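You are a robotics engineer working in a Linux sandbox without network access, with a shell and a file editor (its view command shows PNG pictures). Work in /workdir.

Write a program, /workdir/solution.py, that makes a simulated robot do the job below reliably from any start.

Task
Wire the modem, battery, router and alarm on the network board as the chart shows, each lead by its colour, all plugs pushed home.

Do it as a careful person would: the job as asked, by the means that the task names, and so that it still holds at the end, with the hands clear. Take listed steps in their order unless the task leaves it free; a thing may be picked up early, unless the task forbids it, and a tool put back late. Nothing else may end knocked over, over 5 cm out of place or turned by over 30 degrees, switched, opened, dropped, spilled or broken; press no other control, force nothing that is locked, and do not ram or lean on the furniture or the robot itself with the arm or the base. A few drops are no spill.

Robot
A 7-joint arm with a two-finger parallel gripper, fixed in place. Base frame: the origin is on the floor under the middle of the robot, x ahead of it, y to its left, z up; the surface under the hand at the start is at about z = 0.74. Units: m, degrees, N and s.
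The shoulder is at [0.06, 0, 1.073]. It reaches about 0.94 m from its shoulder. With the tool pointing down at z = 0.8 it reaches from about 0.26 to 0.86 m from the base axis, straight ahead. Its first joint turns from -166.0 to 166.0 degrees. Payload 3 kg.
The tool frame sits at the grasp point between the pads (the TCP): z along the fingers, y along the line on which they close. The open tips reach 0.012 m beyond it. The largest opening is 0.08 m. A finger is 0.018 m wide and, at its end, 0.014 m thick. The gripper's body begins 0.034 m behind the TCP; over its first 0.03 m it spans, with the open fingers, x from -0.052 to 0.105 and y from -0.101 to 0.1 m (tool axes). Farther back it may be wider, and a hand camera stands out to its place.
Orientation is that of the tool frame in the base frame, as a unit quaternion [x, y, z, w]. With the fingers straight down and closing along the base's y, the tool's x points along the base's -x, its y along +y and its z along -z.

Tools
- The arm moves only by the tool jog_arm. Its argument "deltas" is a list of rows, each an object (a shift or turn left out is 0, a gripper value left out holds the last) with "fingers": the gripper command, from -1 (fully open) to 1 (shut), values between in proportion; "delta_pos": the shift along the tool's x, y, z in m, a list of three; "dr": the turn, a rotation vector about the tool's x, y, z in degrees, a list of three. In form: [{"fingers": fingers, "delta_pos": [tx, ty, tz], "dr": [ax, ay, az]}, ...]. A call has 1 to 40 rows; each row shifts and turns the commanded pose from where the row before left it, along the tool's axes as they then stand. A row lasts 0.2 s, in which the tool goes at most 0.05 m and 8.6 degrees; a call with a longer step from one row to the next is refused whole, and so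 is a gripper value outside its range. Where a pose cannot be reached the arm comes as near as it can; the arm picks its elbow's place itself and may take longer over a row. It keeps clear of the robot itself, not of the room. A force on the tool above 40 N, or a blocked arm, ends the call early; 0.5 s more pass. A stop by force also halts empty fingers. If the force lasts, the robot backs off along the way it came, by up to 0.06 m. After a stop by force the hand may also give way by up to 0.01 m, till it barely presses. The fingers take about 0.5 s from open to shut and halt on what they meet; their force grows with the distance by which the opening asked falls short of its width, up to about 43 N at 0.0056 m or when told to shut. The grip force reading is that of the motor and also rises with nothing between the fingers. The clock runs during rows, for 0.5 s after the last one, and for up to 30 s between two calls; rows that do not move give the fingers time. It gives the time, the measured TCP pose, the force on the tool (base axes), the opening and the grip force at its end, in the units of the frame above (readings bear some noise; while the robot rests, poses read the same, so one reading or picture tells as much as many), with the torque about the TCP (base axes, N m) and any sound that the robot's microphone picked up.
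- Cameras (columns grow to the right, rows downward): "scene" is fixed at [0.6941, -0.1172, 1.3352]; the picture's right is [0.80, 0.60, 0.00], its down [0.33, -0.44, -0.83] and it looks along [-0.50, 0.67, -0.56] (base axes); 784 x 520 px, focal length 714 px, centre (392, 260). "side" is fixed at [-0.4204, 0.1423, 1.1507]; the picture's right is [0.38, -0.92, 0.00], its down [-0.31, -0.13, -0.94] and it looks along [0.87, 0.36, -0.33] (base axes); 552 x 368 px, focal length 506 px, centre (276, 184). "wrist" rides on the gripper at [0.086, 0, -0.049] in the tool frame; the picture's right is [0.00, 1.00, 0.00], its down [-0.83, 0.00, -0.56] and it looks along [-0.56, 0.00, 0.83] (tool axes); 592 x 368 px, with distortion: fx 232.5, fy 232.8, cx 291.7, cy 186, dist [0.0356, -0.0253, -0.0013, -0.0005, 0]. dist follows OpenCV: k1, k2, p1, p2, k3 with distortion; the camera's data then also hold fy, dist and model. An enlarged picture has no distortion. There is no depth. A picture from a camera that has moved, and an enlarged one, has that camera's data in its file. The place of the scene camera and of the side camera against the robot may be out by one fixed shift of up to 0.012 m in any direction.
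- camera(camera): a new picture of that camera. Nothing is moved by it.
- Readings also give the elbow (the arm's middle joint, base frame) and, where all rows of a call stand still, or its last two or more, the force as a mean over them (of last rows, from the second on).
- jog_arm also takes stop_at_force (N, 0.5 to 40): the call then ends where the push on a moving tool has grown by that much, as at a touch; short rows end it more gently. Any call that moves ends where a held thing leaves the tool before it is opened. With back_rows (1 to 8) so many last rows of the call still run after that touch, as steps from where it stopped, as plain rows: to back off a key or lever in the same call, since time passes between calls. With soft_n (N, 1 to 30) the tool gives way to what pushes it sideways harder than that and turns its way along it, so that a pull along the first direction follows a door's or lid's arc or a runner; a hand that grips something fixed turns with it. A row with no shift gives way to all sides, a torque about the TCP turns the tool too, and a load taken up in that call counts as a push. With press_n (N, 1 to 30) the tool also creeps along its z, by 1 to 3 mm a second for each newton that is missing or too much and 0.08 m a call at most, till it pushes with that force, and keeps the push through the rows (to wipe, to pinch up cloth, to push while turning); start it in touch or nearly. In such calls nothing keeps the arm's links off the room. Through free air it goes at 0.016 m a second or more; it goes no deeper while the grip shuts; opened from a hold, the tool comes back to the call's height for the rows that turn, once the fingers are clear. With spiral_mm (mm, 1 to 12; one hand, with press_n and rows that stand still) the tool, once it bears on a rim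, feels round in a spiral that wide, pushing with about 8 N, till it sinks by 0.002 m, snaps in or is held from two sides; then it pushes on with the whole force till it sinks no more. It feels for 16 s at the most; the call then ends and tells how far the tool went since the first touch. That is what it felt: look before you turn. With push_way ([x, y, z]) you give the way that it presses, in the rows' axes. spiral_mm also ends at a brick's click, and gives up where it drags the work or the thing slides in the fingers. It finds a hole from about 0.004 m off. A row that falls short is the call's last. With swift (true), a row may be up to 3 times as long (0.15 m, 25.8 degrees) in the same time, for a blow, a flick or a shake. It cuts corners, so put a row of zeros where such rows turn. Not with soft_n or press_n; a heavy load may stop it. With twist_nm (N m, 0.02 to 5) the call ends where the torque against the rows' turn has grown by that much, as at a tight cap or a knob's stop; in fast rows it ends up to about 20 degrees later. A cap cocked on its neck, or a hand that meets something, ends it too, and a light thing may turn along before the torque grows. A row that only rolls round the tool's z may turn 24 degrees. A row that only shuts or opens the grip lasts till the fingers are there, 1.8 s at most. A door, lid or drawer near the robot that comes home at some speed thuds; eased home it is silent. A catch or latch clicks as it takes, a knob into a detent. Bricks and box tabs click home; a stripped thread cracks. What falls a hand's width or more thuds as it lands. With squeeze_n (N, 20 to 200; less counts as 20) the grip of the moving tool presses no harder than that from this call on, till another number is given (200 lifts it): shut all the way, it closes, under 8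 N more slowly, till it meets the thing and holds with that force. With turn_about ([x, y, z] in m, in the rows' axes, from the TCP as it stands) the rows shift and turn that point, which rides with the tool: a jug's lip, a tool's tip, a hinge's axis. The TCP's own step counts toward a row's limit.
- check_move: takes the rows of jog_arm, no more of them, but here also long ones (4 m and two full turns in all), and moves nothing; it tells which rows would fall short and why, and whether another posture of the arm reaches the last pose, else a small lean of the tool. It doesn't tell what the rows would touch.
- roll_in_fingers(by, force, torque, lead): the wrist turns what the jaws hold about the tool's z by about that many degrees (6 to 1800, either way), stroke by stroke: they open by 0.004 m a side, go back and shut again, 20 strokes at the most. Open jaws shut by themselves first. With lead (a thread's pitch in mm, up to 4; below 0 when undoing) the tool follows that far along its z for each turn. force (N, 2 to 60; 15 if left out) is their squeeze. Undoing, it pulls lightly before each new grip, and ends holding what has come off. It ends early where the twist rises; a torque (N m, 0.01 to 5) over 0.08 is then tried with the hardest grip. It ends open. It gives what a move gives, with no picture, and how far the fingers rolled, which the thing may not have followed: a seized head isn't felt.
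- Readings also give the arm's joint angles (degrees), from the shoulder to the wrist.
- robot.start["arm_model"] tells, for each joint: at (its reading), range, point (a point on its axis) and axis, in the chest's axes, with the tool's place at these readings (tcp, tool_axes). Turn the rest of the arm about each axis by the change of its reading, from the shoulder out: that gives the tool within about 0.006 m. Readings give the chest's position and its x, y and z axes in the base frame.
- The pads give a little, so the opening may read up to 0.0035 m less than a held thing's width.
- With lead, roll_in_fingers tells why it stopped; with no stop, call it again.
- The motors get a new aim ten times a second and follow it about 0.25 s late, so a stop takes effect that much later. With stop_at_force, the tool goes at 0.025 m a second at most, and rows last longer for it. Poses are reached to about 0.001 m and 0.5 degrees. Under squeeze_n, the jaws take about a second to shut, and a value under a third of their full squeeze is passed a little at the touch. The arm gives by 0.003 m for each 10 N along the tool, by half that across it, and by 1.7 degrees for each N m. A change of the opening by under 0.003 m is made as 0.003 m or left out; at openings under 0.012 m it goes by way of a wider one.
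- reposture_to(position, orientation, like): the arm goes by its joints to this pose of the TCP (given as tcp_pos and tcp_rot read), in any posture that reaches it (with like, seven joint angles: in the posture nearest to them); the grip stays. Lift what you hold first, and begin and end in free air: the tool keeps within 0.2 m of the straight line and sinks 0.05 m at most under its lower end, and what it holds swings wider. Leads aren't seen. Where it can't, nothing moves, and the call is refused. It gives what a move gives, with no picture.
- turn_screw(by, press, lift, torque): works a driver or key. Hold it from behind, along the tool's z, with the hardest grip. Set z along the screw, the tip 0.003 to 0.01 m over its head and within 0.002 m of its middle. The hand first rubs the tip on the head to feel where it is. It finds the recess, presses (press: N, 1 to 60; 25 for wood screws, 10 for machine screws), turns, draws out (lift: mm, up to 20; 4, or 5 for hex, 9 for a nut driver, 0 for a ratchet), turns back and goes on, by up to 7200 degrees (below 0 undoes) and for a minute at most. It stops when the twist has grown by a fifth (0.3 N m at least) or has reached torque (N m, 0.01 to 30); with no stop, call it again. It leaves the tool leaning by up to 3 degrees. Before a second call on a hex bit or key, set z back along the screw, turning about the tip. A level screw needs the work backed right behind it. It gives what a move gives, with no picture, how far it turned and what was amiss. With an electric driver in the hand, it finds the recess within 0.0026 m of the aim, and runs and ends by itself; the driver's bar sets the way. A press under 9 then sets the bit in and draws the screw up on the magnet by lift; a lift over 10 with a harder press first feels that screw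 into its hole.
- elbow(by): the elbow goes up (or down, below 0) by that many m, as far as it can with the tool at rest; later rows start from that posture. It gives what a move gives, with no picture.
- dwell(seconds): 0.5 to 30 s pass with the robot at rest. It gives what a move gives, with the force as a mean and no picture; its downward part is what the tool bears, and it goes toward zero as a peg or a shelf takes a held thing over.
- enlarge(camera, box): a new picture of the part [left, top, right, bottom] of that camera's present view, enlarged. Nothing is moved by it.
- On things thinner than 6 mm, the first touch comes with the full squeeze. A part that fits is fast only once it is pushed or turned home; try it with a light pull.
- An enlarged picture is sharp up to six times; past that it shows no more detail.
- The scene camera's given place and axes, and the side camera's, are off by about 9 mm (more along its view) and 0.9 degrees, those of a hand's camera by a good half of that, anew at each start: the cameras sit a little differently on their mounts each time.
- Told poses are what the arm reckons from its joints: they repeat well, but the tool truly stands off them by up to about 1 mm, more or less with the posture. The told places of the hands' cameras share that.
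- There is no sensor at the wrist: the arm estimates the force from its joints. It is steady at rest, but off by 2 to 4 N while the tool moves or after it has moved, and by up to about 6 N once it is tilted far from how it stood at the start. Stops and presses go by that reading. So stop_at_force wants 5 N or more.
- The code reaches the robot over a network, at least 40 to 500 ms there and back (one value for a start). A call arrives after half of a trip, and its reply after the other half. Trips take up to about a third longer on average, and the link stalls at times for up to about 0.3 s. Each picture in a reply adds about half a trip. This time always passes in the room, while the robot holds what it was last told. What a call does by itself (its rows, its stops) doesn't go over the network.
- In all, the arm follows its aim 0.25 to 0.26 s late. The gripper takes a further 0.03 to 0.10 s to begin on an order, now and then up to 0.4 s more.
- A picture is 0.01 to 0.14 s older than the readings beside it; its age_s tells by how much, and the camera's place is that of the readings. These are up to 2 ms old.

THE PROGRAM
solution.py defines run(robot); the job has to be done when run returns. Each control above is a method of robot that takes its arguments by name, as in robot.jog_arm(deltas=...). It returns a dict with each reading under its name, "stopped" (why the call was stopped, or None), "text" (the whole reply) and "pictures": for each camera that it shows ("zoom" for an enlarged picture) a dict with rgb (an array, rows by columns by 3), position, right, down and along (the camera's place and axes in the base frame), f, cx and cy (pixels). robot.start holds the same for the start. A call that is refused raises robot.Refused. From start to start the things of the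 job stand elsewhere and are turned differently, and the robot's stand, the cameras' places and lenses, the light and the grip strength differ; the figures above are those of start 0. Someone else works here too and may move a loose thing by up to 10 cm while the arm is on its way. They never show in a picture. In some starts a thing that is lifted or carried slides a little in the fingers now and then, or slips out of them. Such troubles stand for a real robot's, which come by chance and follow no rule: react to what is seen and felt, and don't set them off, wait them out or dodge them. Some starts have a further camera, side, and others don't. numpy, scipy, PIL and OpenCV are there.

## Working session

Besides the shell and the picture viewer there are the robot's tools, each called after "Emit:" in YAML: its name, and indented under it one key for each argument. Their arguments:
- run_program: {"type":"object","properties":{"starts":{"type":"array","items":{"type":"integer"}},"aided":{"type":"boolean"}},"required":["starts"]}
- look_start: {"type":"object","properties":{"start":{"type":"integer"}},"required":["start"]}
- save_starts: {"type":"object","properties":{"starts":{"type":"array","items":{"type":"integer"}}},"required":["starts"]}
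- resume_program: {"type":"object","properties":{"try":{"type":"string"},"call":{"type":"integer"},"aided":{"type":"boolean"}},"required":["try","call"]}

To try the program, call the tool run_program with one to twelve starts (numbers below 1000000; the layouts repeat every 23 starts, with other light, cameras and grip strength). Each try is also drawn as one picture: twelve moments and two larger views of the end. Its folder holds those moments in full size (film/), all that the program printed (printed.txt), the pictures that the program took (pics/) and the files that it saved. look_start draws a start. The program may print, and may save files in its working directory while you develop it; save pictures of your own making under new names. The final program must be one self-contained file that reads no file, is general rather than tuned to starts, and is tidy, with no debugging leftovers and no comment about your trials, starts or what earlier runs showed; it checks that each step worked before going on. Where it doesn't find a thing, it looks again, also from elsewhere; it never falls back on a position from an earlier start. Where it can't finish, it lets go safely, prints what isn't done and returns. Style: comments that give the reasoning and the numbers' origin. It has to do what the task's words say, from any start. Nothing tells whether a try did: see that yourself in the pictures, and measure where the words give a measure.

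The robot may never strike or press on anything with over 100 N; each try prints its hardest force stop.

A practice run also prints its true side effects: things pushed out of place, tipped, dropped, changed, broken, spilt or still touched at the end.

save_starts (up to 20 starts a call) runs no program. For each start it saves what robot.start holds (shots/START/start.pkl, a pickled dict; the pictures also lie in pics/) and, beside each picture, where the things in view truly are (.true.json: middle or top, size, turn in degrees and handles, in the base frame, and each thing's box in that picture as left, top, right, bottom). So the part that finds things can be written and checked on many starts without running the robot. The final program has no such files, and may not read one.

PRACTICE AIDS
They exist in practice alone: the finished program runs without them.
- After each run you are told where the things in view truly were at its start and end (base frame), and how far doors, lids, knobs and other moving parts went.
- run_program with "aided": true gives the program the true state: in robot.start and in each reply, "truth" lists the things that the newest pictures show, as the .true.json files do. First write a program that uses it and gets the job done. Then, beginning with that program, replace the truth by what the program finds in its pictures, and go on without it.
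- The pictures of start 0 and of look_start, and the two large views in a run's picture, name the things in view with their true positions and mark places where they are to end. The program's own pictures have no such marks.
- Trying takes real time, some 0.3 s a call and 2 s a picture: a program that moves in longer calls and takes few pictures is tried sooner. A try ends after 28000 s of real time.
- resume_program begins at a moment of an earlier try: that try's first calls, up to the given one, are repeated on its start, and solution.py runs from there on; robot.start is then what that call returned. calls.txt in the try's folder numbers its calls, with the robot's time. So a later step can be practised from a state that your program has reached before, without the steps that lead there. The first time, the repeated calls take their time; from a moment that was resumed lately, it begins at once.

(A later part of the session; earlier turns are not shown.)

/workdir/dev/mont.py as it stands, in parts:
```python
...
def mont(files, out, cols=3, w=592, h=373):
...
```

View /workdir/runs/005_start5/film.png

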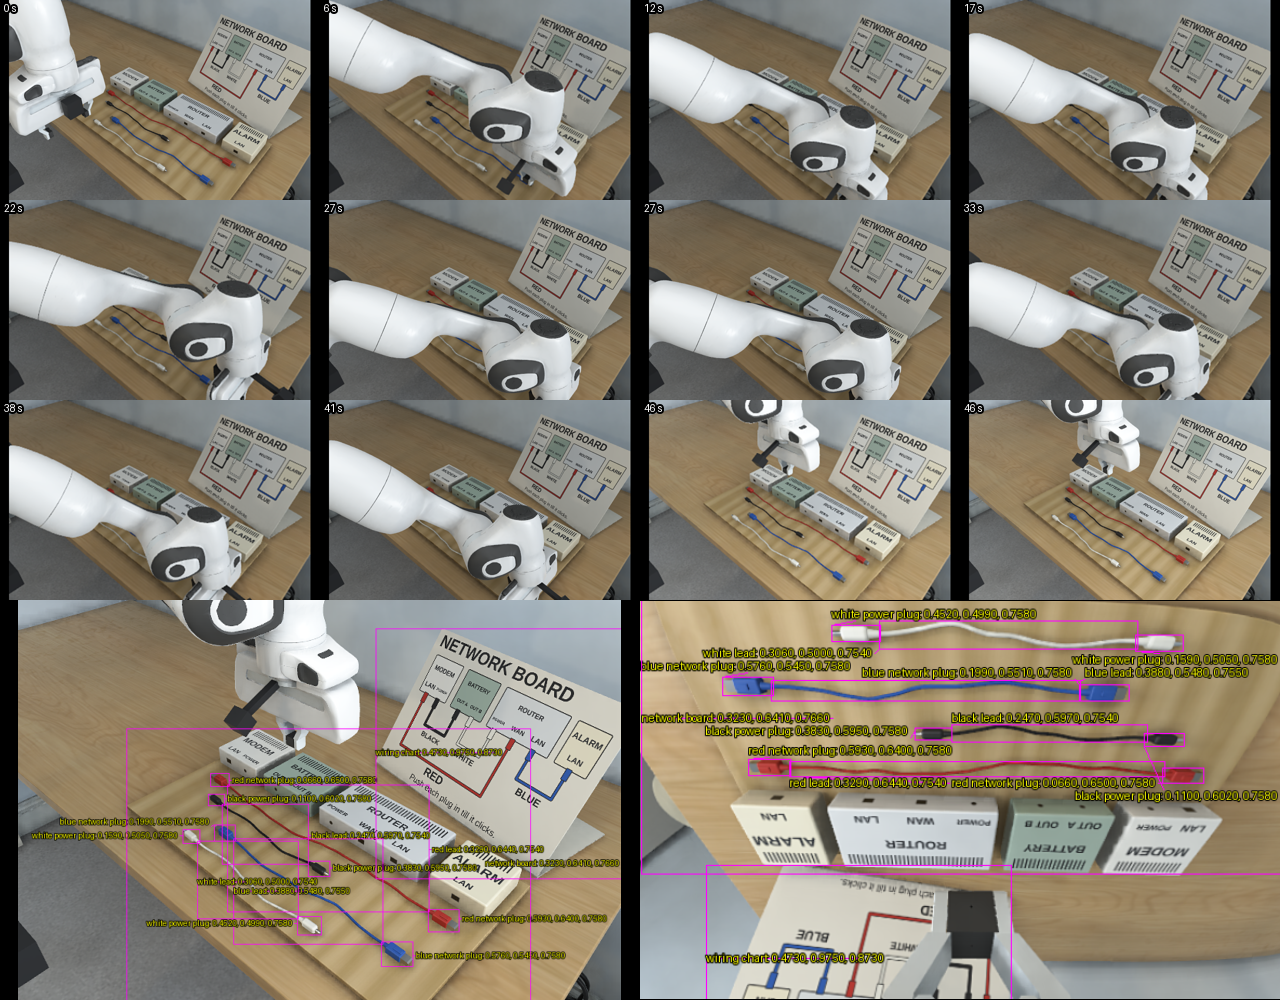

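```bash
cd /workdir; mkdir -p src; cat > src/a_model.py <<'EOF'
"""Wire the network board as its chart shows.

The hand camera finds the board and is calibrated on its sockets.  Then, plug by
plug: look over the board, take the plug by its flat sides, measure how it sits in
the fingers, sight its socket, and press it in till it snaps.

Frames (4x4 matrices; metres and degrees):
  board  origin on the board's top under the middle of the boxes' front faces;
         u along the row from modem to alarm, v into the boxes, z up
  plug   origin in the middle of the body; x toward the nose, z toward the latch
  hand   origin at the TCP; x away from the hand camera, z toward the wrist, so that
         a plug is held with its axes along the hand's and the camera behind it
"""
import cv2
import numpy as np
from scipy.optimize import least_squares, minimize
from scipy.spatial.transform import Rotation

# The sockets' places along the row, triangulated from hand camera pictures.
SOCKETS = {
    "modem LAN": -0.281, "modem POWER": -0.229,
    "battery OUT A": -0.138, "battery OUT B": -0.082,
    "router POWER": 0.007, "router WAN": 0.077, "router LAN": 0.147,
    "alarm LAN": 0.265,
}
# The chart.  The short power leads come first, because the long network leads sweep
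# over the board as they bend.  Red precedes blue: it lies in front of blue's sockets.
CHART = {
    "black": ("modem POWER", "battery OUT A"),
    "white": ("battery OUT B", "router POWER"),
    "red": ("modem LAN", "router WAN"),
    "blue": ("router LAN", "alarm LAN"),
}
NETWORK_LEADS = ("red", "blue")

# The board's build, measured in rectified hand camera pictures.
TABLE_Z = 0.74                       # "about": the calibration refines all heights
BOARD_THICK = 0.012
BOARD_U, BOARD_FRONT = 0.33, -0.215  # half its length; v of its front edge
BOXES = ((-0.315, -0.195), (-0.175, -0.045), (-0.025, 0.195), (0.215, 0.315))
BOX_DEPTH, BOX_HIGH = 0.11, 0.04
SOCKET_HIGH = 0.022

# Both kinds of plug have a body of this length and height, and a 10 mm boot behind it.
BODY_HALF, AXIS_HIGH, BOOT = 0.013, 0.006, 0.010
CORD_THICK = 0.004

TIP = 0.012                          # the fingertips reach so far beyond the TCP
HAND_TO_TOOL = np.diag([-1.0, 1.0, -1.0, 1.0])


class Setback(Exception):
    """A step did not work; the work can go on after a new look."""


# ---------------------------------------------------------------- geometry

def pose(x=0.0, y=0.0, z=0.0, heading=0.0, roll=0.0, pitch=0.0):
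    """A frame; a positive pitch lowers its x axis."""
    frame = np.eye(4)
    frame[:3, :3] = Rotation.from_euler("ZXY", [heading, roll, pitch], degrees=True).as_matrix()
    frame[:3, 3] = x, y, z
    return frame


def numbers(frame):
    """The six arguments of pose().  The heading wraps at -80 degrees, in the gap of the
    last joint's range, so that turning from one heading to another never crosses it."""
    heading, roll, pitch = Rotation.from_matrix(frame[:3, :3]).as_euler("ZXY", degrees=True)
    return np.array([*frame[:3, 3], (heading + 80) % 360 - 80, roll, pitch])


def carry(frame, points):
    """Points given in a frame, in the frame's parent."""
    return np.asarray(points, float) @ frame[:3, :3].T + frame[:3, 3]


def shifted(frame, shift):
    moved = frame.copy()
    moved[:3, 3] += shift
    return moved


def apart(a, b):
    """Distance and angle between two frames."""
    turn = Rotation.from_matrix(a[:3, :3].T @ b[:3, :3]).magnitude()
    return np.linalg.norm(a[:3, 3] - b[:3, 3]), np.degrees(turn)


inverse = np.linalg.inv


def rounded_box(middle, half, radius):
    """Points whose convex hull is a box with rounded edges."""
    ways = np.array([(i, j, k) for i in range(5) for j in range(5 - i) for k in [4 - i - j]], float)
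    ways /= np.linalg.norm(ways, axis=1, keepdims=True)
    octant = np.array(half) - radius + radius * ways
    signs = np.array([(i, j, k) for i in (-1, 1) for j in (-1, 1) for k in (-1, 1)])
    return (signs[:, None] * octant).reshape(-1, 3) + middle


def cone(x0, r0, x1, r1):
    turn = np.linspace(0, 2 * np.pi, 24, endpoint=False)
    return np.vstack([np.c_[np.full(24, x), r * np.cos(turn), r * np.sin(turn)]
                      for x, r in ((x0, r0), (x1, r1))])


class Plug:
    """The shape of a lead's plugs and sockets, measured in enlarged pictures."""

    def __init__(self, colour):
        self.colour = colour
        self.network = colour in NETWORK_LEADS
        self.width = 0.015 if self.network else 0.012
        self.nose = 0.013 if self.network else 0.010
        rounding = 0.0015 if self.network else 0.004
        back = -BODY_HALF - BOOT
        self.parts = [rounded_box(0, (BODY_HALF, self.width / 2, AXIS_HIGH), rounding),
                      cone(-BODY_HALF, 0.0039, back, 0.0027)]
        self.cord = cone(back + 0.001, 0.0024, back - 0.008, 0.003)


def seat(socket, out=0.0):
    """A plug's frame on the board when it is in the socket, or so far short of home."""
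    return pose(SOCKETS[socket], -BODY_HALF - out, SOCKET_HIGH, 90)

EOF
cat > src/b_vision.py <<'EOF'

# ---------------------------------------------------------------- pictures

def told_frame(picture):
    """Where the camera is said to be: x right, y down, z along the view."""
    frame = np.eye(4)
    axes = np.column_stack([picture[name] for name in ("right", "down", "along")])
    frame[:3, :3] = Rotation.from_matrix(axes).as_matrix()
    frame[:3, 3] = picture["position"]
    return frame


class View:
    """An enlarged (so undistorted) picture; mount is the camera's true frame in the told one."""

    def __init__(self, picture, mount):
        self.rgb = np.ascontiguousarray(picture["rgb"])
        self.told = told_frame(picture)
        self.frame = self.told @ mount
        self.f = picture["f"]
        self.centre = np.array([picture["cx"], picture["cy"]]) - 0.5  # pixel middles are whole

    def project(self, points, mount=None):
        seen = carry(inverse(self.frame if mount is None else self.told @ mount), points)
        return self.f * seen[..., :2] / np.maximum(seen[..., 2:], 1e-3) + self.centre

    def shows(self, pixels, margin=0):
        high, wide = self.rgb.shape[:2]
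        return ((pixels >= margin) & (pixels <= np.array([wide, high]) - 1 - margin)).all(-1)

    def sample(self, image, points):
        """The image's values at a grid of points in space, and which of them it shows."""
        pixels = self.project(points).astype(np.float32)
        values = cv2.remap(image, pixels, None, cv2.INTER_LINEAR, borderMode=cv2.BORDER_REPLICATE)
        return values, self.shows(pixels)

    def wood(self):
        """The board's colour in this light: the median of all that is tan."""
        pixels = self.rgb[::4, ::4].reshape(-1, 3).astype(np.float32)
        r, g, b = pixels.T
        tan = (r > 0.97 * g) & (r < 1.5 * g) & (b < 0.85 * g) & (g > 50)
        return np.median(pixels[tan] if tan.sum() > 100 else pixels, axis=0) + 1


def grid(frame, xs, ys, z=0.0):
    x, y = np.meshgrid(xs, ys)
    return carry(frame, np.stack([x, y, np.full_like(x, z)], -1))


def likeness(rgb, wood, colour):
    """About 1 on a lead of this colour and 0 on wood.  Divided by the wood's colour, the
    plastics read (0.9, 0.3, 0.4), (0.3, 0.6, 1.8), (1.2, 1.4, 2.0) and (0.25, 0.3, 0.4);
    differences between the channels ignore shadows on the wood."""
    r, g, b = np.moveaxis(rgb.astype(np.float32) / np.float32(wood), -1, 0)
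    if colour == "red":
        return (r - g) / 0.55
    if colour == "blue":
        return (b - 2 * r) / 1.0
    if colour == "white":
        return np.minimum((b - r) / 0.6, 2 * r - 1)
    return (1 - np.maximum(np.maximum(r, g), 0.5 * b)) / 0.7


# ---------------------------------------------------------------- the board

def board_pattern(u, v):
    """log(green/red) and log(blue/red) of the board's parts, less the wood's."""
    tints = ((0.17, 0.6), (0.32, 0.6), (0.2, 0.66), (0.15, 0.42))  # white, green, white, cream
    pattern = np.zeros(u.shape + (2,), np.float32)
    for (left, right), tint in zip(BOXES, tints):
        pattern[(u > left) & (u < right) & (v > 0) & (v < BOX_DEPTH)] = tint
    return pattern * np.float32([3, 1])  # green tells the ends apart, so it weighs more


def match_board(view, guess, span, turns):
    """The board's frame within span and the given turns of a guess, and the correlation."""
    rgb = cv2.GaussianBlur(view.rgb, (0, 0), 1.5).astype(np.float32) / view.wood() + 0.02
    tints = np.clip(np.log(rgb[..., 1:] / rgb[..., :1]), 0, [0.35, 0.65]).astype(np.float32)
    tints *= np.float32([3, 1])

    def footprints(frame, us, vs):
        # A box covers both its foot and its top; this strips off its slanting sides.
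        foot, shown = view.sample(tints, grid(frame, us, vs, 0.004))
        top, _ = view.sample(tints, grid(frame, us, vs, BOX_HIGH))
        return np.minimum(foot, top) * shown[..., None]

    def axes(step, more=0.0):
        return np.arange(-0.35 - more, 0.35 + more, step), np.arange(-0.09 - more, 0.13 + more, step)

    step = 0.005
    pattern = board_pattern(*np.meshgrid(*axes(step)))
    found = []
    for turn in turns:
        frame = guess @ pose(heading=turn)
        scores = cv2.matchTemplate(footprints(frame, *axes(step, span)), pattern, cv2.TM_CCOEFF_NORMED)
        _, score, _, (i, j) = cv2.minMaxLoc(scores)
        found.append((score, frame @ pose(i * step - span, j * step - span)))
    rough = max(found, key=lambda item: item[0])[1]

    fine = axes(0.002)
    pattern = cv2.GaussianBlur(board_pattern(*np.meshgrid(fine[0], fine[1])), (0, 0), 1.0)

    def moved(x):  # a degree moves the row's ends by 5 mm
        return rough @ pose(x[0] * 0.005, x[1] * 0.005, 0, x[2])

    def misfit(x):
        return -cv2.matchTemplate(footprints(moved(x), *fine), pattern, cv2.TM_CCOEFF_NORMED)[0, 0]

    best = minimize(misfit, np.zeros(3), method="Nelder-Mead", options={
        "initial_simplex": np.vstack([np.zeros(3), np.eye(3)]), "xatol": 0.05, "fatol": 1e-3})
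    return moved(best.x), -best.fun


def socket_point(board, socket):
    return carry(board, (SOCKETS[socket], 0, SOCKET_HIGH))


def match_sockets(view, board, sockets, span):
    """Pixels of those sockets that show as dark marks of the right shape, all shifted
    alike, by span at most, from where they are expected."""
    step, side = 0.00025, 0.010
    marks = np.arange(-40, 41) * step
    x, y = np.meshgrid(marks, marks)
    around = np.arange(-round((span + side) / step), round((span + side) / step) + 1) * step
    grey = np.log(view.rgb.mean(-1, dtype=np.float32) + 10)
    faces, scores = {}, {}
    for name in sockets:
        if not view.shows(view.project(socket_point(board, name)), 8):
            continue
        # Network sockets are 12.5 x 9 mm, power sockets 6.4 mm across.
        dark = (abs(x) < 0.00625) & (abs(y) < 0.0045) if "AN" in name else np.hypot(x, y) < 0.0032
        inner = slice(None) if "AN" in name else slice(12, -12)
        mark = cv2.GaussianBlur(-dark.astype(np.float32), (0, 0), 2)[inner, inner]
        faces[name] = board @ pose(SOCKETS[name], 0, SOCKET_HIGH, roll=90)
        flat, _ = view.sample(grey, grid(faces[name], around, around))
        scores[name] = cv2.matchTemplate(flat[inner, inner], mark, cv2.TM_CCOEFF_NORMED)
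    if not scores:
        return {}
    slack = np.ones((25, 25), np.uint8)  # the shifts may differ by 3 mm
    votes = sum(cv2.dilate(np.maximum(score, 0), slack) ** 4 for score in scores.values())
    _, _, _, peak = cv2.minMaxLoc(cv2.GaussianBlur(votes, (0, 0), 4))
    near = np.zeros(votes.shape, np.uint8)
    cv2.circle(near, peak, 20, 1, -1)
    found = {}
    for name, score in scores.items():
        _, best, _, (i, j) = cv2.minMaxLoc(score, near)
        pixel = view.project(carry(faces[name], (around[i + 40], around[j + 40], 0)))
        if best > 0.8 and view.shows(pixel, 8):
            found[name] = pixel
    return found


def fit_to_sockets(sightings, board, mount, calibrate):
    """Board frame (and, to calibrate, its height and the camera's mount) that best explain
    sightings of (view, socket, pixel); also the worst miss, in metres at the socket."""
    # How far each unknown is likely to be off: mm and degrees.
    leeway = np.array([10, 10, 0.5] + ([5] + [10] * 3 + [1] * 3 if calibrate else []), float)
    if calibrate:
        leeway[2] = 3

    def frames(x):
        x = np.r_[x, np.zeros(10 - len(x))]
        middle = pose(np.mean([SOCKETS[name] for _, name, _ in sightings]))
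        return (board @ middle @ pose(x[0] / 1e3, x[1] / 1e3, x[3] / 1e3, x[2]) @ inverse(middle),
                mount @ pose(*x[4:7] / 1e3, *x[7:]))

    def misses(x):
        new_board, new_mount = frames(x)
        out = []
        for view, name, pixel in sightings:
            point = socket_point(new_board, name)
            scale = np.linalg.norm(point - view.frame[:3, 3]) / view.f
            out.append((view.project(point, new_mount) - pixel) * scale)
        return np.ravel(out)

    # A sighting is good to about 0.2 mm.
    best = least_squares(lambda x: np.r_[misses(x) / 0.0002, x / leeway], np.zeros(len(leeway)),
                         loss="soft_l1", f_scale=2, diff_step=None)
    return (*frames(best.x), abs(misses(best.x)).max())


# ---------------------------------------------------------------- the plugs

MAP_STEP = 0.001


def lead_maps(view, frame, xs, ys, colour, heights):
    """Top views of a lead, one for each height above the frame.  Each place is compared
    with the wood around it, which takes out glare and the arm's shadow."""
    maps = []
    for height in heights:
        flat, shown = view.sample(view.rgb, grid(frame, xs, ys, height))
        wood = cv2.medianBlur(flat, 51).astype(np.float32) + 1
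        maps.append(np.clip(likeness(flat, wood, colour) * 1.6 - 0.3, 0, 1) * shown)
    return maps


def spot_plugs(view, board, plug, us, vs):
    """(score, frame on the board) of all that looks like such a plug lying on the board."""
    low, middle, high = lead_maps(view, board, us, vs, plug.colour, (0.003, AXIS_HIGH, 0.009))
    solid = np.minimum(low, high)  # a body fills both heights, a cord does not
    x, y = np.meshgrid(*[np.arange(-30, 31) * MAP_STEP] * 2)
    headings = np.arange(0, 360, 10)
    scores = []
    for heading in headings:
        along, across = carry(pose(heading=-heading), np.stack([x, y, 0 * x], -1))[..., :2].transpose(2, 0, 1)
        across = abs(across)

        def mean(image, region):
            return cv2.filter2D(image, -1, (region / region.sum()).astype(np.float32))

        body = mean(solid, (abs(along) < 0.012) & (across < plug.width / 2 - 0.001))
        beside = mean(solid, (abs(along) < 0.02) & (abs(across - plug.width / 2 - 0.004) < 0.002))
        ahead = mean(solid, (along > 0.0155) & (along < 0.029) & (across < 0.005))
        boot = mean(middle, (along < -0.015) & (along > -0.029) & (across < 0.002))
        scores.append(body * (0.6 + 0.4 * boot) - 0.7 * beside - 0.4 * ahead)
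    scores = np.array(scores)
    best = scores.max(0)
    found = []
    while True:
        _, score, _, (i, j) = cv2.minMaxLoc(best)
        if score < 0.3:
            return found
        found.append((score, pose(us[i], vs[j], AXIS_HIGH, headings[scores[:, j, i].argmax()])))
        cv2.circle(best, (i, j), 16, 0, -1)


def outline(view, plug, frame, held):
    """Points of the plug's model on its silhouette, and their outward normals in the picture."""
    pixels = [view.project(carry(frame, part)).astype(np.float32) for part in plug.parts + [plug.cord]]
    rings = [cv2.convexHull(part, returnPoints=False)[:, 0] for part in pixels]
    points, normals = [], []
    for k, part in enumerate(plug.parts):
        ring = np.r_[rings[k], rings[k][0]]
        sides = np.diff(pixels[k][ring], axis=0)
        lengths = np.linalg.norm(sides, axis=1)
        ends = np.r_[0, np.cumsum(lengths)]
        for at in np.arange(0, ends[-1], ends[-1] / (90 if k == 0 else 40)):
            i = min(np.searchsorted(ends, at, "right") - 1, len(sides) - 1)
            share = (at - ends[i]) / max(lengths[i], 1e-6)
            point = part[ring[i]] * (1 - share) + part[ring[i + 1]] * share
            pixel = tuple(map(float, pixels[k][ring[i]] + share * sides[i]))
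            covered = any(cv2.pointPolygonTest(pixels[m][rings[m]], pixel, True) > -2
                          for m in range(len(pixels)) if m != k)
            # The pads sink into the sides that they hold, and hide their true edge.
            padded = held and k == 0 and abs(point[0]) < 0.0085 and abs(point[1]) > 0.004
            if not covered and not padded:
                points.append(point)
                normals.append(np.array([sides[i][1], -sides[i][0]]) / max(lengths[i], 1e-6))
    return np.array(points), np.array(normals)


def fit_plug(view, plug, guess, leeway, search, held=False):
    """Lay the plug's silhouette on the edges of its colour, starting from a guess that may
    be off by leeway (mm and degrees, as in pose) and by search (m) in the picture.
    Gives the frame and the share of the silhouette that lies on an edge."""
    image = cv2.GaussianBlur(likeness(view.rgb, view.wood(), plug.colour), (0, 0), 0.8)
    per_metre = view.f / np.linalg.norm(guess[:3, 3] - view.frame[:3, 3])
    leeway = np.array(leeway, float)
    x = np.zeros(6)

    def moved(x):
        return guess @ pose(*x[:3] / 1e3, *x[3:])

    for reach in np.geomspace(search, 0.0006, 8) * per_metre:
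        points, normals = outline(view, plug, moved(x), held)
        starts = view.project(carry(moved(x), points))
        steps = np.arange(-np.ceil(reach) - 2, np.ceil(reach) + 2.1, 0.5)
        lines = (starts[:, None] + steps[:, None] * normals[:, None]).astype(np.float32)
        profile = cv2.remap(image, lines, None, cv2.INTER_LINEAR, borderMode=cv2.BORDER_REPLICATE)
        drop = profile[:, :-8] - profile[:, 8:]  # over 4 pixels, outward
        steps = steps[4:-4]
        peak = (drop * np.exp(-0.5 * (steps / reach) ** 2)).argmax(1)
        strength = drop[np.arange(len(peak)), peak]
        weights = np.maximum(drop - 0.6 * strength[:, None], 0) * (abs(steps - steps[peak, None]) < 3)
        offsets = (weights * steps).sum(1) / (weights.sum(1) + 1e-9)
        good = (strength > 0.1) & view.shows(starts)
        edges = starts + offsets[:, None] * normals

        def gaps(x):
            return ((view.project(carry(moved(x), points)) - edges) * normals).sum(1) / per_metre

        # An edge is good to about 0.15 mm once the search has narrowed.
        noise = max(0.00015, reach / per_metre / 5)
        for _ in range(3):
            gap = gaps(x) / noise
            slopes = np.array([(gaps(x + 0.01 * e) / noise - gap) / 0.01 for e in np.eye(6)]).T
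            weighted = slopes.T * good * np.minimum(strength / 0.3, 1) / (1 + (gap / 2) ** 2)
            x = x - np.linalg.solve(weighted @ slopes + np.diag(leeway ** -2), weighted @ gap + x / leeway ** 2)
    return moved(x), np.mean(good & (abs(gaps(x)) < 0.0005))

EOF
cat > dev/lib.py <<'EOF'
import sys, json, pickle, glob, os, time
sys.path.insert(0,'/workdir/dev'); from mont import mont
for f in sorted(glob.glob('/workdir/src/[a-y]_*.py')): exec(open(f).read())
def load_pic(path):
    p=json.load(open(path[:-4]+'.json')); p['rgb']=cv2.imread(path)[...,::-1].copy(); return p
def draw_plug(view,plug,frame,held=False,im=None,col=(0,255,0)):
    im=view.rgb[...,::-1].copy() if im is None else im
    P,N=outline(view,plug,frame,held)
    for q in view.project(carry(frame,P)): cv2.circle(im,(int(round(q[0])),int(round(q[1]))),1,col,-1)
    return im
np.set_printoptions(precision=2,suppress=True,linewidth=160)
def mm(T): return numbers(T)*[1e3,1e3,1e3,1,1,1]
EOF
cat > dev/t1.py <<'EOF'
exec(open('dev/lib.py').read())
X=np.load('dev/cam0.npy'); M=np.eye(4); M[:3,3]=X[:3]; M[:3,:3]=Rotation.from_rotvec(X[3:6]).as_matrix()
L2=pickle.load(open('runs/002_start0/log.pkl','rb'));L3=pickle.load(open('runs/003_start0/log.pkl','rb'));L4=pickle.load(open('runs/004_start0/log.pkl','rb'))
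t=time.time()
v=View(L2[1]['pic'],np.eye(4)); B,s=match_board(v,pose(0.35,0.6,0.752),0.3,np.arange(0,360,4)); print(mm(B),s,time.time()-t)
v=View(L2[1]['pic'],M); B2,s=match_board(v,pose(0.35,0.6,0.752),0.15,np.arange(-20,21,2)); print(mm(B2),s)
S=[]
for k in range(12):
    v=View(L3[k]['pic'],np.eye(4)); f=match_sockets(v,B,SOCKETS,0.025); print(k,list(f)); S+=[(v,n,p) for n,p in f.items()]
t=time.time(); B3,M3,miss=fit_to_sockets(S,B,np.eye(4),True); print(mm(B3),mm(M3),mm(M),miss,time.time()-t)
v=View(L2[1]['pic'],M)
for c in CHART:
    t=time.time(); print(c,[(round(s,2),mm(f)[[0,1,3]]) for s,f in spot_plugs(v,B3,Plug(c),np.arange(-.38,.38,.001),np.arange(-.24,-.01,.001))],time.time()-t)
ims=[]
for k in range(12,20):
    pl=Plug('blue' if k<16 else 'black'); g=pose(0.5405,0.407,0.758) if k<16 else pose(0.35,0.454,0.758)
    v=View(L3[k]['pic'],M); t=time.time(); F,q=fit_plug(v,pl,g@pose(.002,.002,0,6),[5,5,3,10,3,3],0.005); print(k,mm(F),round(q,2),round(time.time()-t,2)); ims.append(draw_plug(v,pl,F))
for k,l in enumerate(L4):
    if l['tag'] in('grip','lift','front'):
        pl=Plug('black' if k<18 else 'red'); H=np.eye(4);H[:3,:3]=l['R'];H[:3,3]=l['p'];H=H@HAND_TO_TOOL
        v=View(l['pic'],M); F,q=fit_plug(v,pl,H@pose(0.001,0,-0.0075),[5,1,4,1,1,8],0.004,True); print(k,l['tag'],mm(inverse(H)@F),mm(F)[2],round(q,2))
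        if l['tag']!='lift': ims.append(draw_plug(v,pl,F,True))
mont(ims,'view/a.png',4,444,280)
EOF
python3 dev/t1.py
```

```text
[299.09 547.43 752.     0.06   0.     0.  ] 0.9238905906677246 1.101001262664795
[292.67 544.01 752.     0.31   0.     0.  ] 0.9405379891395569
0 ['modem LAN', 'modem POWER', 'battery OUT A', 'battery OUT B']
1 ['modem LAN', 'modem POWER', 'battery OUT A', 'battery OUT B']
2 ['modem LAN', 'modem POWER', 'battery OUT A', 'battery OUT B']
3 ['modem LAN', 'modem POWER', 'battery OUT A', 'battery OUT B']
4 ['battery OUT A', 'battery OUT B', 'router POWER', 'router WAN']
5 ['battery OUT B', 'router POWER', 'router WAN']
6 ['battery OUT B', 'router POWER', 'router WAN', 'router LAN']
7 ['battery OUT A', 'battery OUT B', 'router POWER', 'router WAN']
8 ['router WAN', 'router LAN', 'alarm LAN']
9 ['router WAN', 'router LAN', 'alarm LAN']
10 ['router WAN', 'router LAN', 'alarm LAN']
11 ['router POWER', 'router WAN', 'router LAN']
[293.46 541.45 751.99   0.33   0.     0.  ] [  4.72  -1.14 -11.4   -0.19   0.29   0.08] [  4.79  -0.93 -11.24  -0.18   0.34   0.07] 0.0002846069928135182 0.10851573944091797
black [(0.91, array([-218.,  -87.,  180.])), (0.87, array([ 56., -87.,   0.])), (0.57, array([-202.,  -89.,  -10.])), (0.53, array([ 40., -86., 170.])), (0.34, array([-234.,  -86.,  180.])), (0.34, array([ 246., -135.,    0.])), (0.31, array([ 72., -88.,   0.]))] 0.994671106338501
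white [(0.96, array([-168., -183.,  180.])), (0.95, array([ 129., -184.,    0.])), (0.69, array([-152., -185.,  -10.])), (0.62, array([ 113., -182.,  170.])), (0.41, array([-136., -184.,  -10.])), (0.38, array([ -51., -177.,    0.])), (0.37, array([  97., -183.,  170.])), (0.36, array([-184., -184.,  180.])), (0.36, array([ 145., -183.,    0.])), (0.31, array([-120., -183.,    0.]))] 0.9594626426696777
red [(0.96, array([-265.,  -38.,  180.])), (0.87, array([266., -38.,   0.])), (0.65, array([-249.,  -37.,   10.])), (0.6, array([250., -37., 170.])), (0.35, array([-281.,  -36.,  170.]))] 0.9573965072631836
blue [(0.47, array([-129., -135.,  180.])), (0.35, array([ 250., -135.,    0.]))] 0.9782876968383789
12 [542.83 407.45 757.63   0.41   0.29  -2.56] 1.0 0.03
13 [541.2  408.23 757.5    0.36  -1.41   0.56] 1.0 0.03
14 [541.25 408.53 758.97   0.61   5.39   0.1 ] 1.0 0.03
15 [546.72 407.39 759.06  -0.17   0.49   8.  ] 0.68 0.03
16 [354.67 454.29 754.25   0.54   0.44  -5.22] 0.96 0.03
17 [351.23 455.24 756.18   0.3   -1.42   0.64] 0.99 0.03
18 [350.97 456.55 757.81   1.37  -1.65   0.56] 0.99 0.03
19 [348.23 454.47 755.39   0.13   2.09   3.61] 0.93 0.03
2 grip [ 4.7  -0.36 -9.59  0.24 -0.37 -2.22] 756.5104440599202 0.62
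3 lift [ 5.13 -0.2  -9.9   0.44  0.01 -5.06] 790.1018280812079 0.71
4 front [ 4.31 -1.26 -8.05  0.25  0.36  1.3 ] 774.1497675472735 0.53
11 grip [  6.06   0.08 -11.27   0.17  -0.04  -2.5 ] 755.6432885963047 0.95
12 lift [  4.07   0.37 -10.08   0.31   0.37  -2.23] 789.2281879162032 1.0
13 front [  5.48  -1.1  -11.69  -0.04   0.35  -3.97] 770.6343178125089 0.95
20 grip [  1.94   0.18 -10.56   0.16   0.6    1.25] 759.2507095183236 0.7
21 lift [  0.69  -0.24 -10.19   0.22   0.16  -1.85] 788.4130604096815 0.89
22 front [  2.32  -1.38 -10.53   0.21   0.28  -1.51] 770.6753517364795 0.9
29 grip [ 3.33 -0.16 -5.62 -0.19 -0.14 -2.12] 759.2795887032163 0.63
30 lift [ 3.67 -0.05 -6.13 -0.32 -0.15 -1.73] 794.777355536791 0.64
31 front [ 2.2  -1.38 -5.91 -0.33  0.01 -1.43] 775.6925371979471 0.64
```

View /workdir/view/a.png

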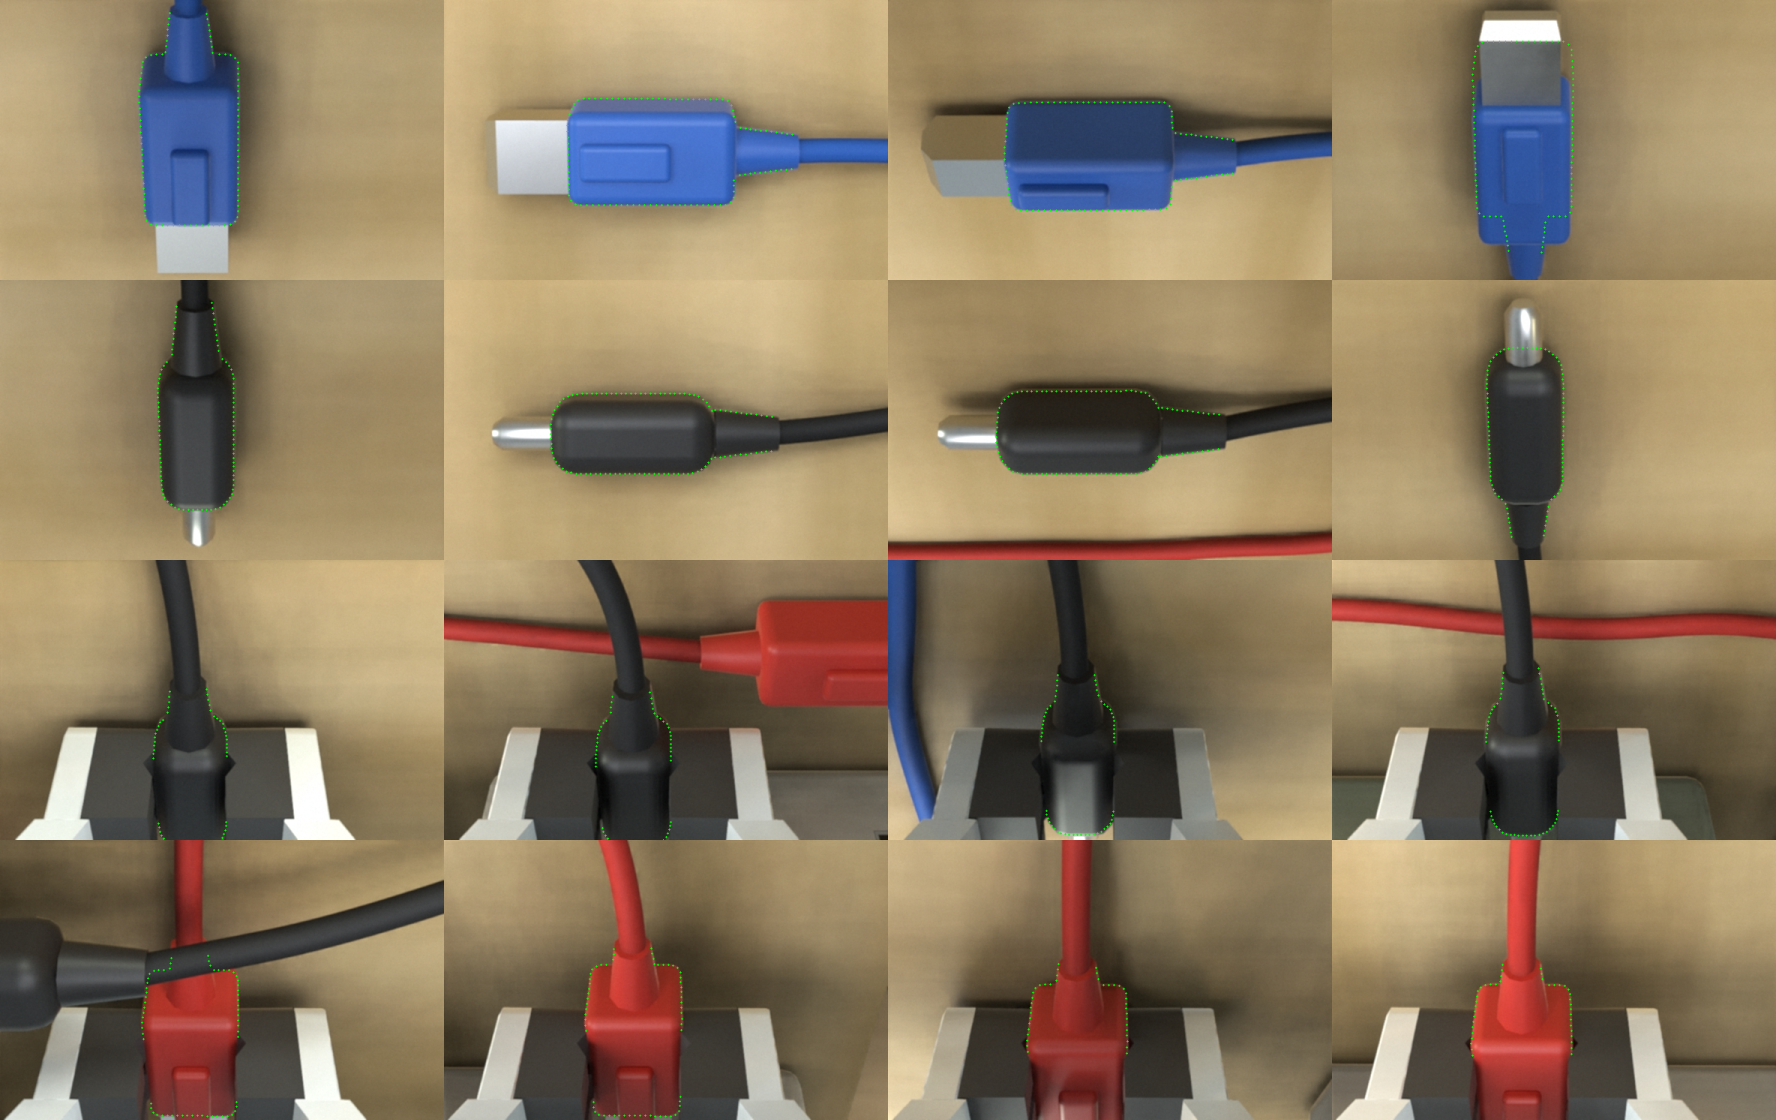

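```bash
cd /workdir; ls; ls src dev runs; cat src/a_model.py
```

```text
dev
pics
runs
shots
solution.py
src
start0
view
dev:
ba0.py
base.py
cam0.npy
geo.py
lib.py
logm.py
mont.py
t1.py

runs:
002_start0
003_start0
004_start0
005_start5

src:
a_model.py
b_vision.py
"""Wire the network board as its chart shows.

The hand camera finds the board and is calibrated on its sockets.  Then, plug by
plug: look over the board, take the plug by its flat sides, measure how it sits in
the fingers, sight its socket, and press it in till it snaps.

Frames (4x4 matrices; metres and degrees):
  board  origin on the board's top under the middle of the boxes' front faces;
         u along the row from modem to alarm, v into the boxes, z up
  plug   origin in the middle of the body; x toward the nose, z toward the latch
  hand   origin at the TCP; x away from the hand camera, z toward the wrist, so that
         a plug is held with its axes along the hand's and the camera behind it
"""
import cv2
import numpy as np
from scipy.optimize import least_squares, minimize
from scipy.spatial.transform import Rotation

# The sockets' places along the row, triangulated from hand camera pictures.
SOCKETS = {
    "modem LAN": -0.281, "modem POWER": -0.229,
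    "battery OUT A": -0.138, "battery OUT B": -0.082,
    "router POWER": 0.007, "router WAN": 0.077, "router LAN": 0.147,
    "alarm LAN": 0.265,
}
# The chart.  The short power leads come first, because the long network leads sweep
# over the board as they bend.  Red precedes blue: it lies in front of blue's sockets.
CHART = {
    "black": ("modem POWER", "battery OUT A"),
    "white": ("battery OUT B", "router POWER"),
    "red": ("modem LAN", "router WAN"),
    "blue": ("router LAN", "alarm LAN"),
}
NETWORK_LEADS = ("red", "blue")

# The board's build, measured in rectified hand camera pictures.
TABLE_Z = 0.74                       # "about": the calibration refines all heights
BOARD_THICK = 0.012
BOARD_U, BOARD_FRONT = 0.33, -0.215  # half its length; v of its front edge
BOXES = ((-0.315, -0.195), (-0.175, -0.045), (-0.025, 0.195), (0.215, 0.315))
BOX_DEPTH, BOX_HIGH = 0.11, 0.04
SOCKET_HIGH = 0.022

# Both kinds of plug have a body of this length and height, and a 10 mm boot behind it.
BODY_HALF, AXIS_HIGH, BOOT = 0.013, 0.006, 0.010
CORD_THICK = 0.004

TIP = 0.012                          # the fingertips reach so far beyond the TCP
HAND_TO_TOOL = np.diag([-1.0, 1.0, -1.0, 1.0])


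class Setback(Exception):
    """A step did not work; the work can go on after a new look."""


# ---------------------------------------------------------------- geometry

def pose(x=0.0, y=0.0, z=0.0, heading=0.0, roll=0.0, pitch=0.0):
    """A frame; a positive pitch lowers its x axis."""
    frame = np.eye(4)
    frame[:3, :3] = Rotation.from_euler("ZXY", [heading, roll, pitch], degrees=True).as_matrix()
    frame[:3, 3] = x, y, z
    return frame


def numbers(frame):
    """The six arguments of pose().  The heading wraps at -80 degrees, in the gap of the
    last joint's range, so that turning from one heading to another never crosses it."""
    heading, roll, pitch = Rotation.from_matrix(frame[:3, :3]).as_euler("ZXY", degrees=True)
    return np.array([*frame[:3, 3], (heading + 80) % 360 - 80, roll, pitch])


def carry(frame, points):
    """Points given in a frame, in the frame's parent."""
    return np.asarray(points, float) @ frame[:3, :3].T + frame[:3, 3]


def shifted(frame, shift):
    moved = frame.copy()
    moved[:3, 3] += shift
    return moved


def apart(a, b):
    """Distance and angle between two frames."""
    turn = Rotation.from_matrix(a[:3, :3].T @ b[:3, :3]).magnitude()
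    return np.linalg.norm(a[:3, 3] - b[:3, 3]), np.degrees(turn)


inverse = np.linalg.inv


def rounded_box(middle, half, radius):
    """Points whose convex hull is a box with rounded edges."""
    ways = np.array([(i, j, k) for i in range(5) for j in range(5 - i) for k in [4 - i - j]], float)
    ways /= np.linalg.norm(ways, axis=1, keepdims=True)
    octant = np.array(half) - radius + radius * ways
    signs = np.array([(i, j, k) for i in (-1, 1) for j in (-1, 1) for k in (-1, 1)])
    return (signs[:, None] * octant).reshape(-1, 3) + middle


def cone(x0, r0, x1, r1):
    turn = np.linspace(0, 2 * np.pi, 24, endpoint=False)
    return np.vstack([np.c_[np.full(24, x), r * np.cos(turn), r * np.sin(turn)]
                      for x, r in ((x0, r0), (x1, r1))])


class Plug:
    """The shape of a lead's plugs and sockets, measured in enlarged pictures."""

    def __init__(self, colour):
        self.colour = colour
        self.network = colour in NETWORK_LEADS
        self.width = 0.015 if self.network else 0.012
        self.nose = 0.013 if self.network else 0.010
        rounding = 0.0015 if self.network else 0.004
        back = -BODY_HALF - BOOT
        self.parts = [rounded_box(0, (BODY_HALF, self.width / 2, AXIS_HIGH), rounding),
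                      cone(-BODY_HALF, 0.0039, back, 0.0027)]
        self.cord = cone(back + 0.001, 0.0024, back - 0.008, 0.003)


def seat(socket, out=0.0):
    """A plug's frame on the board when it is in the socket, or so far short of home."""
    return pose(SOCKETS[socket], -BODY_HALF - out, SOCKET_HIGH, 90)
```

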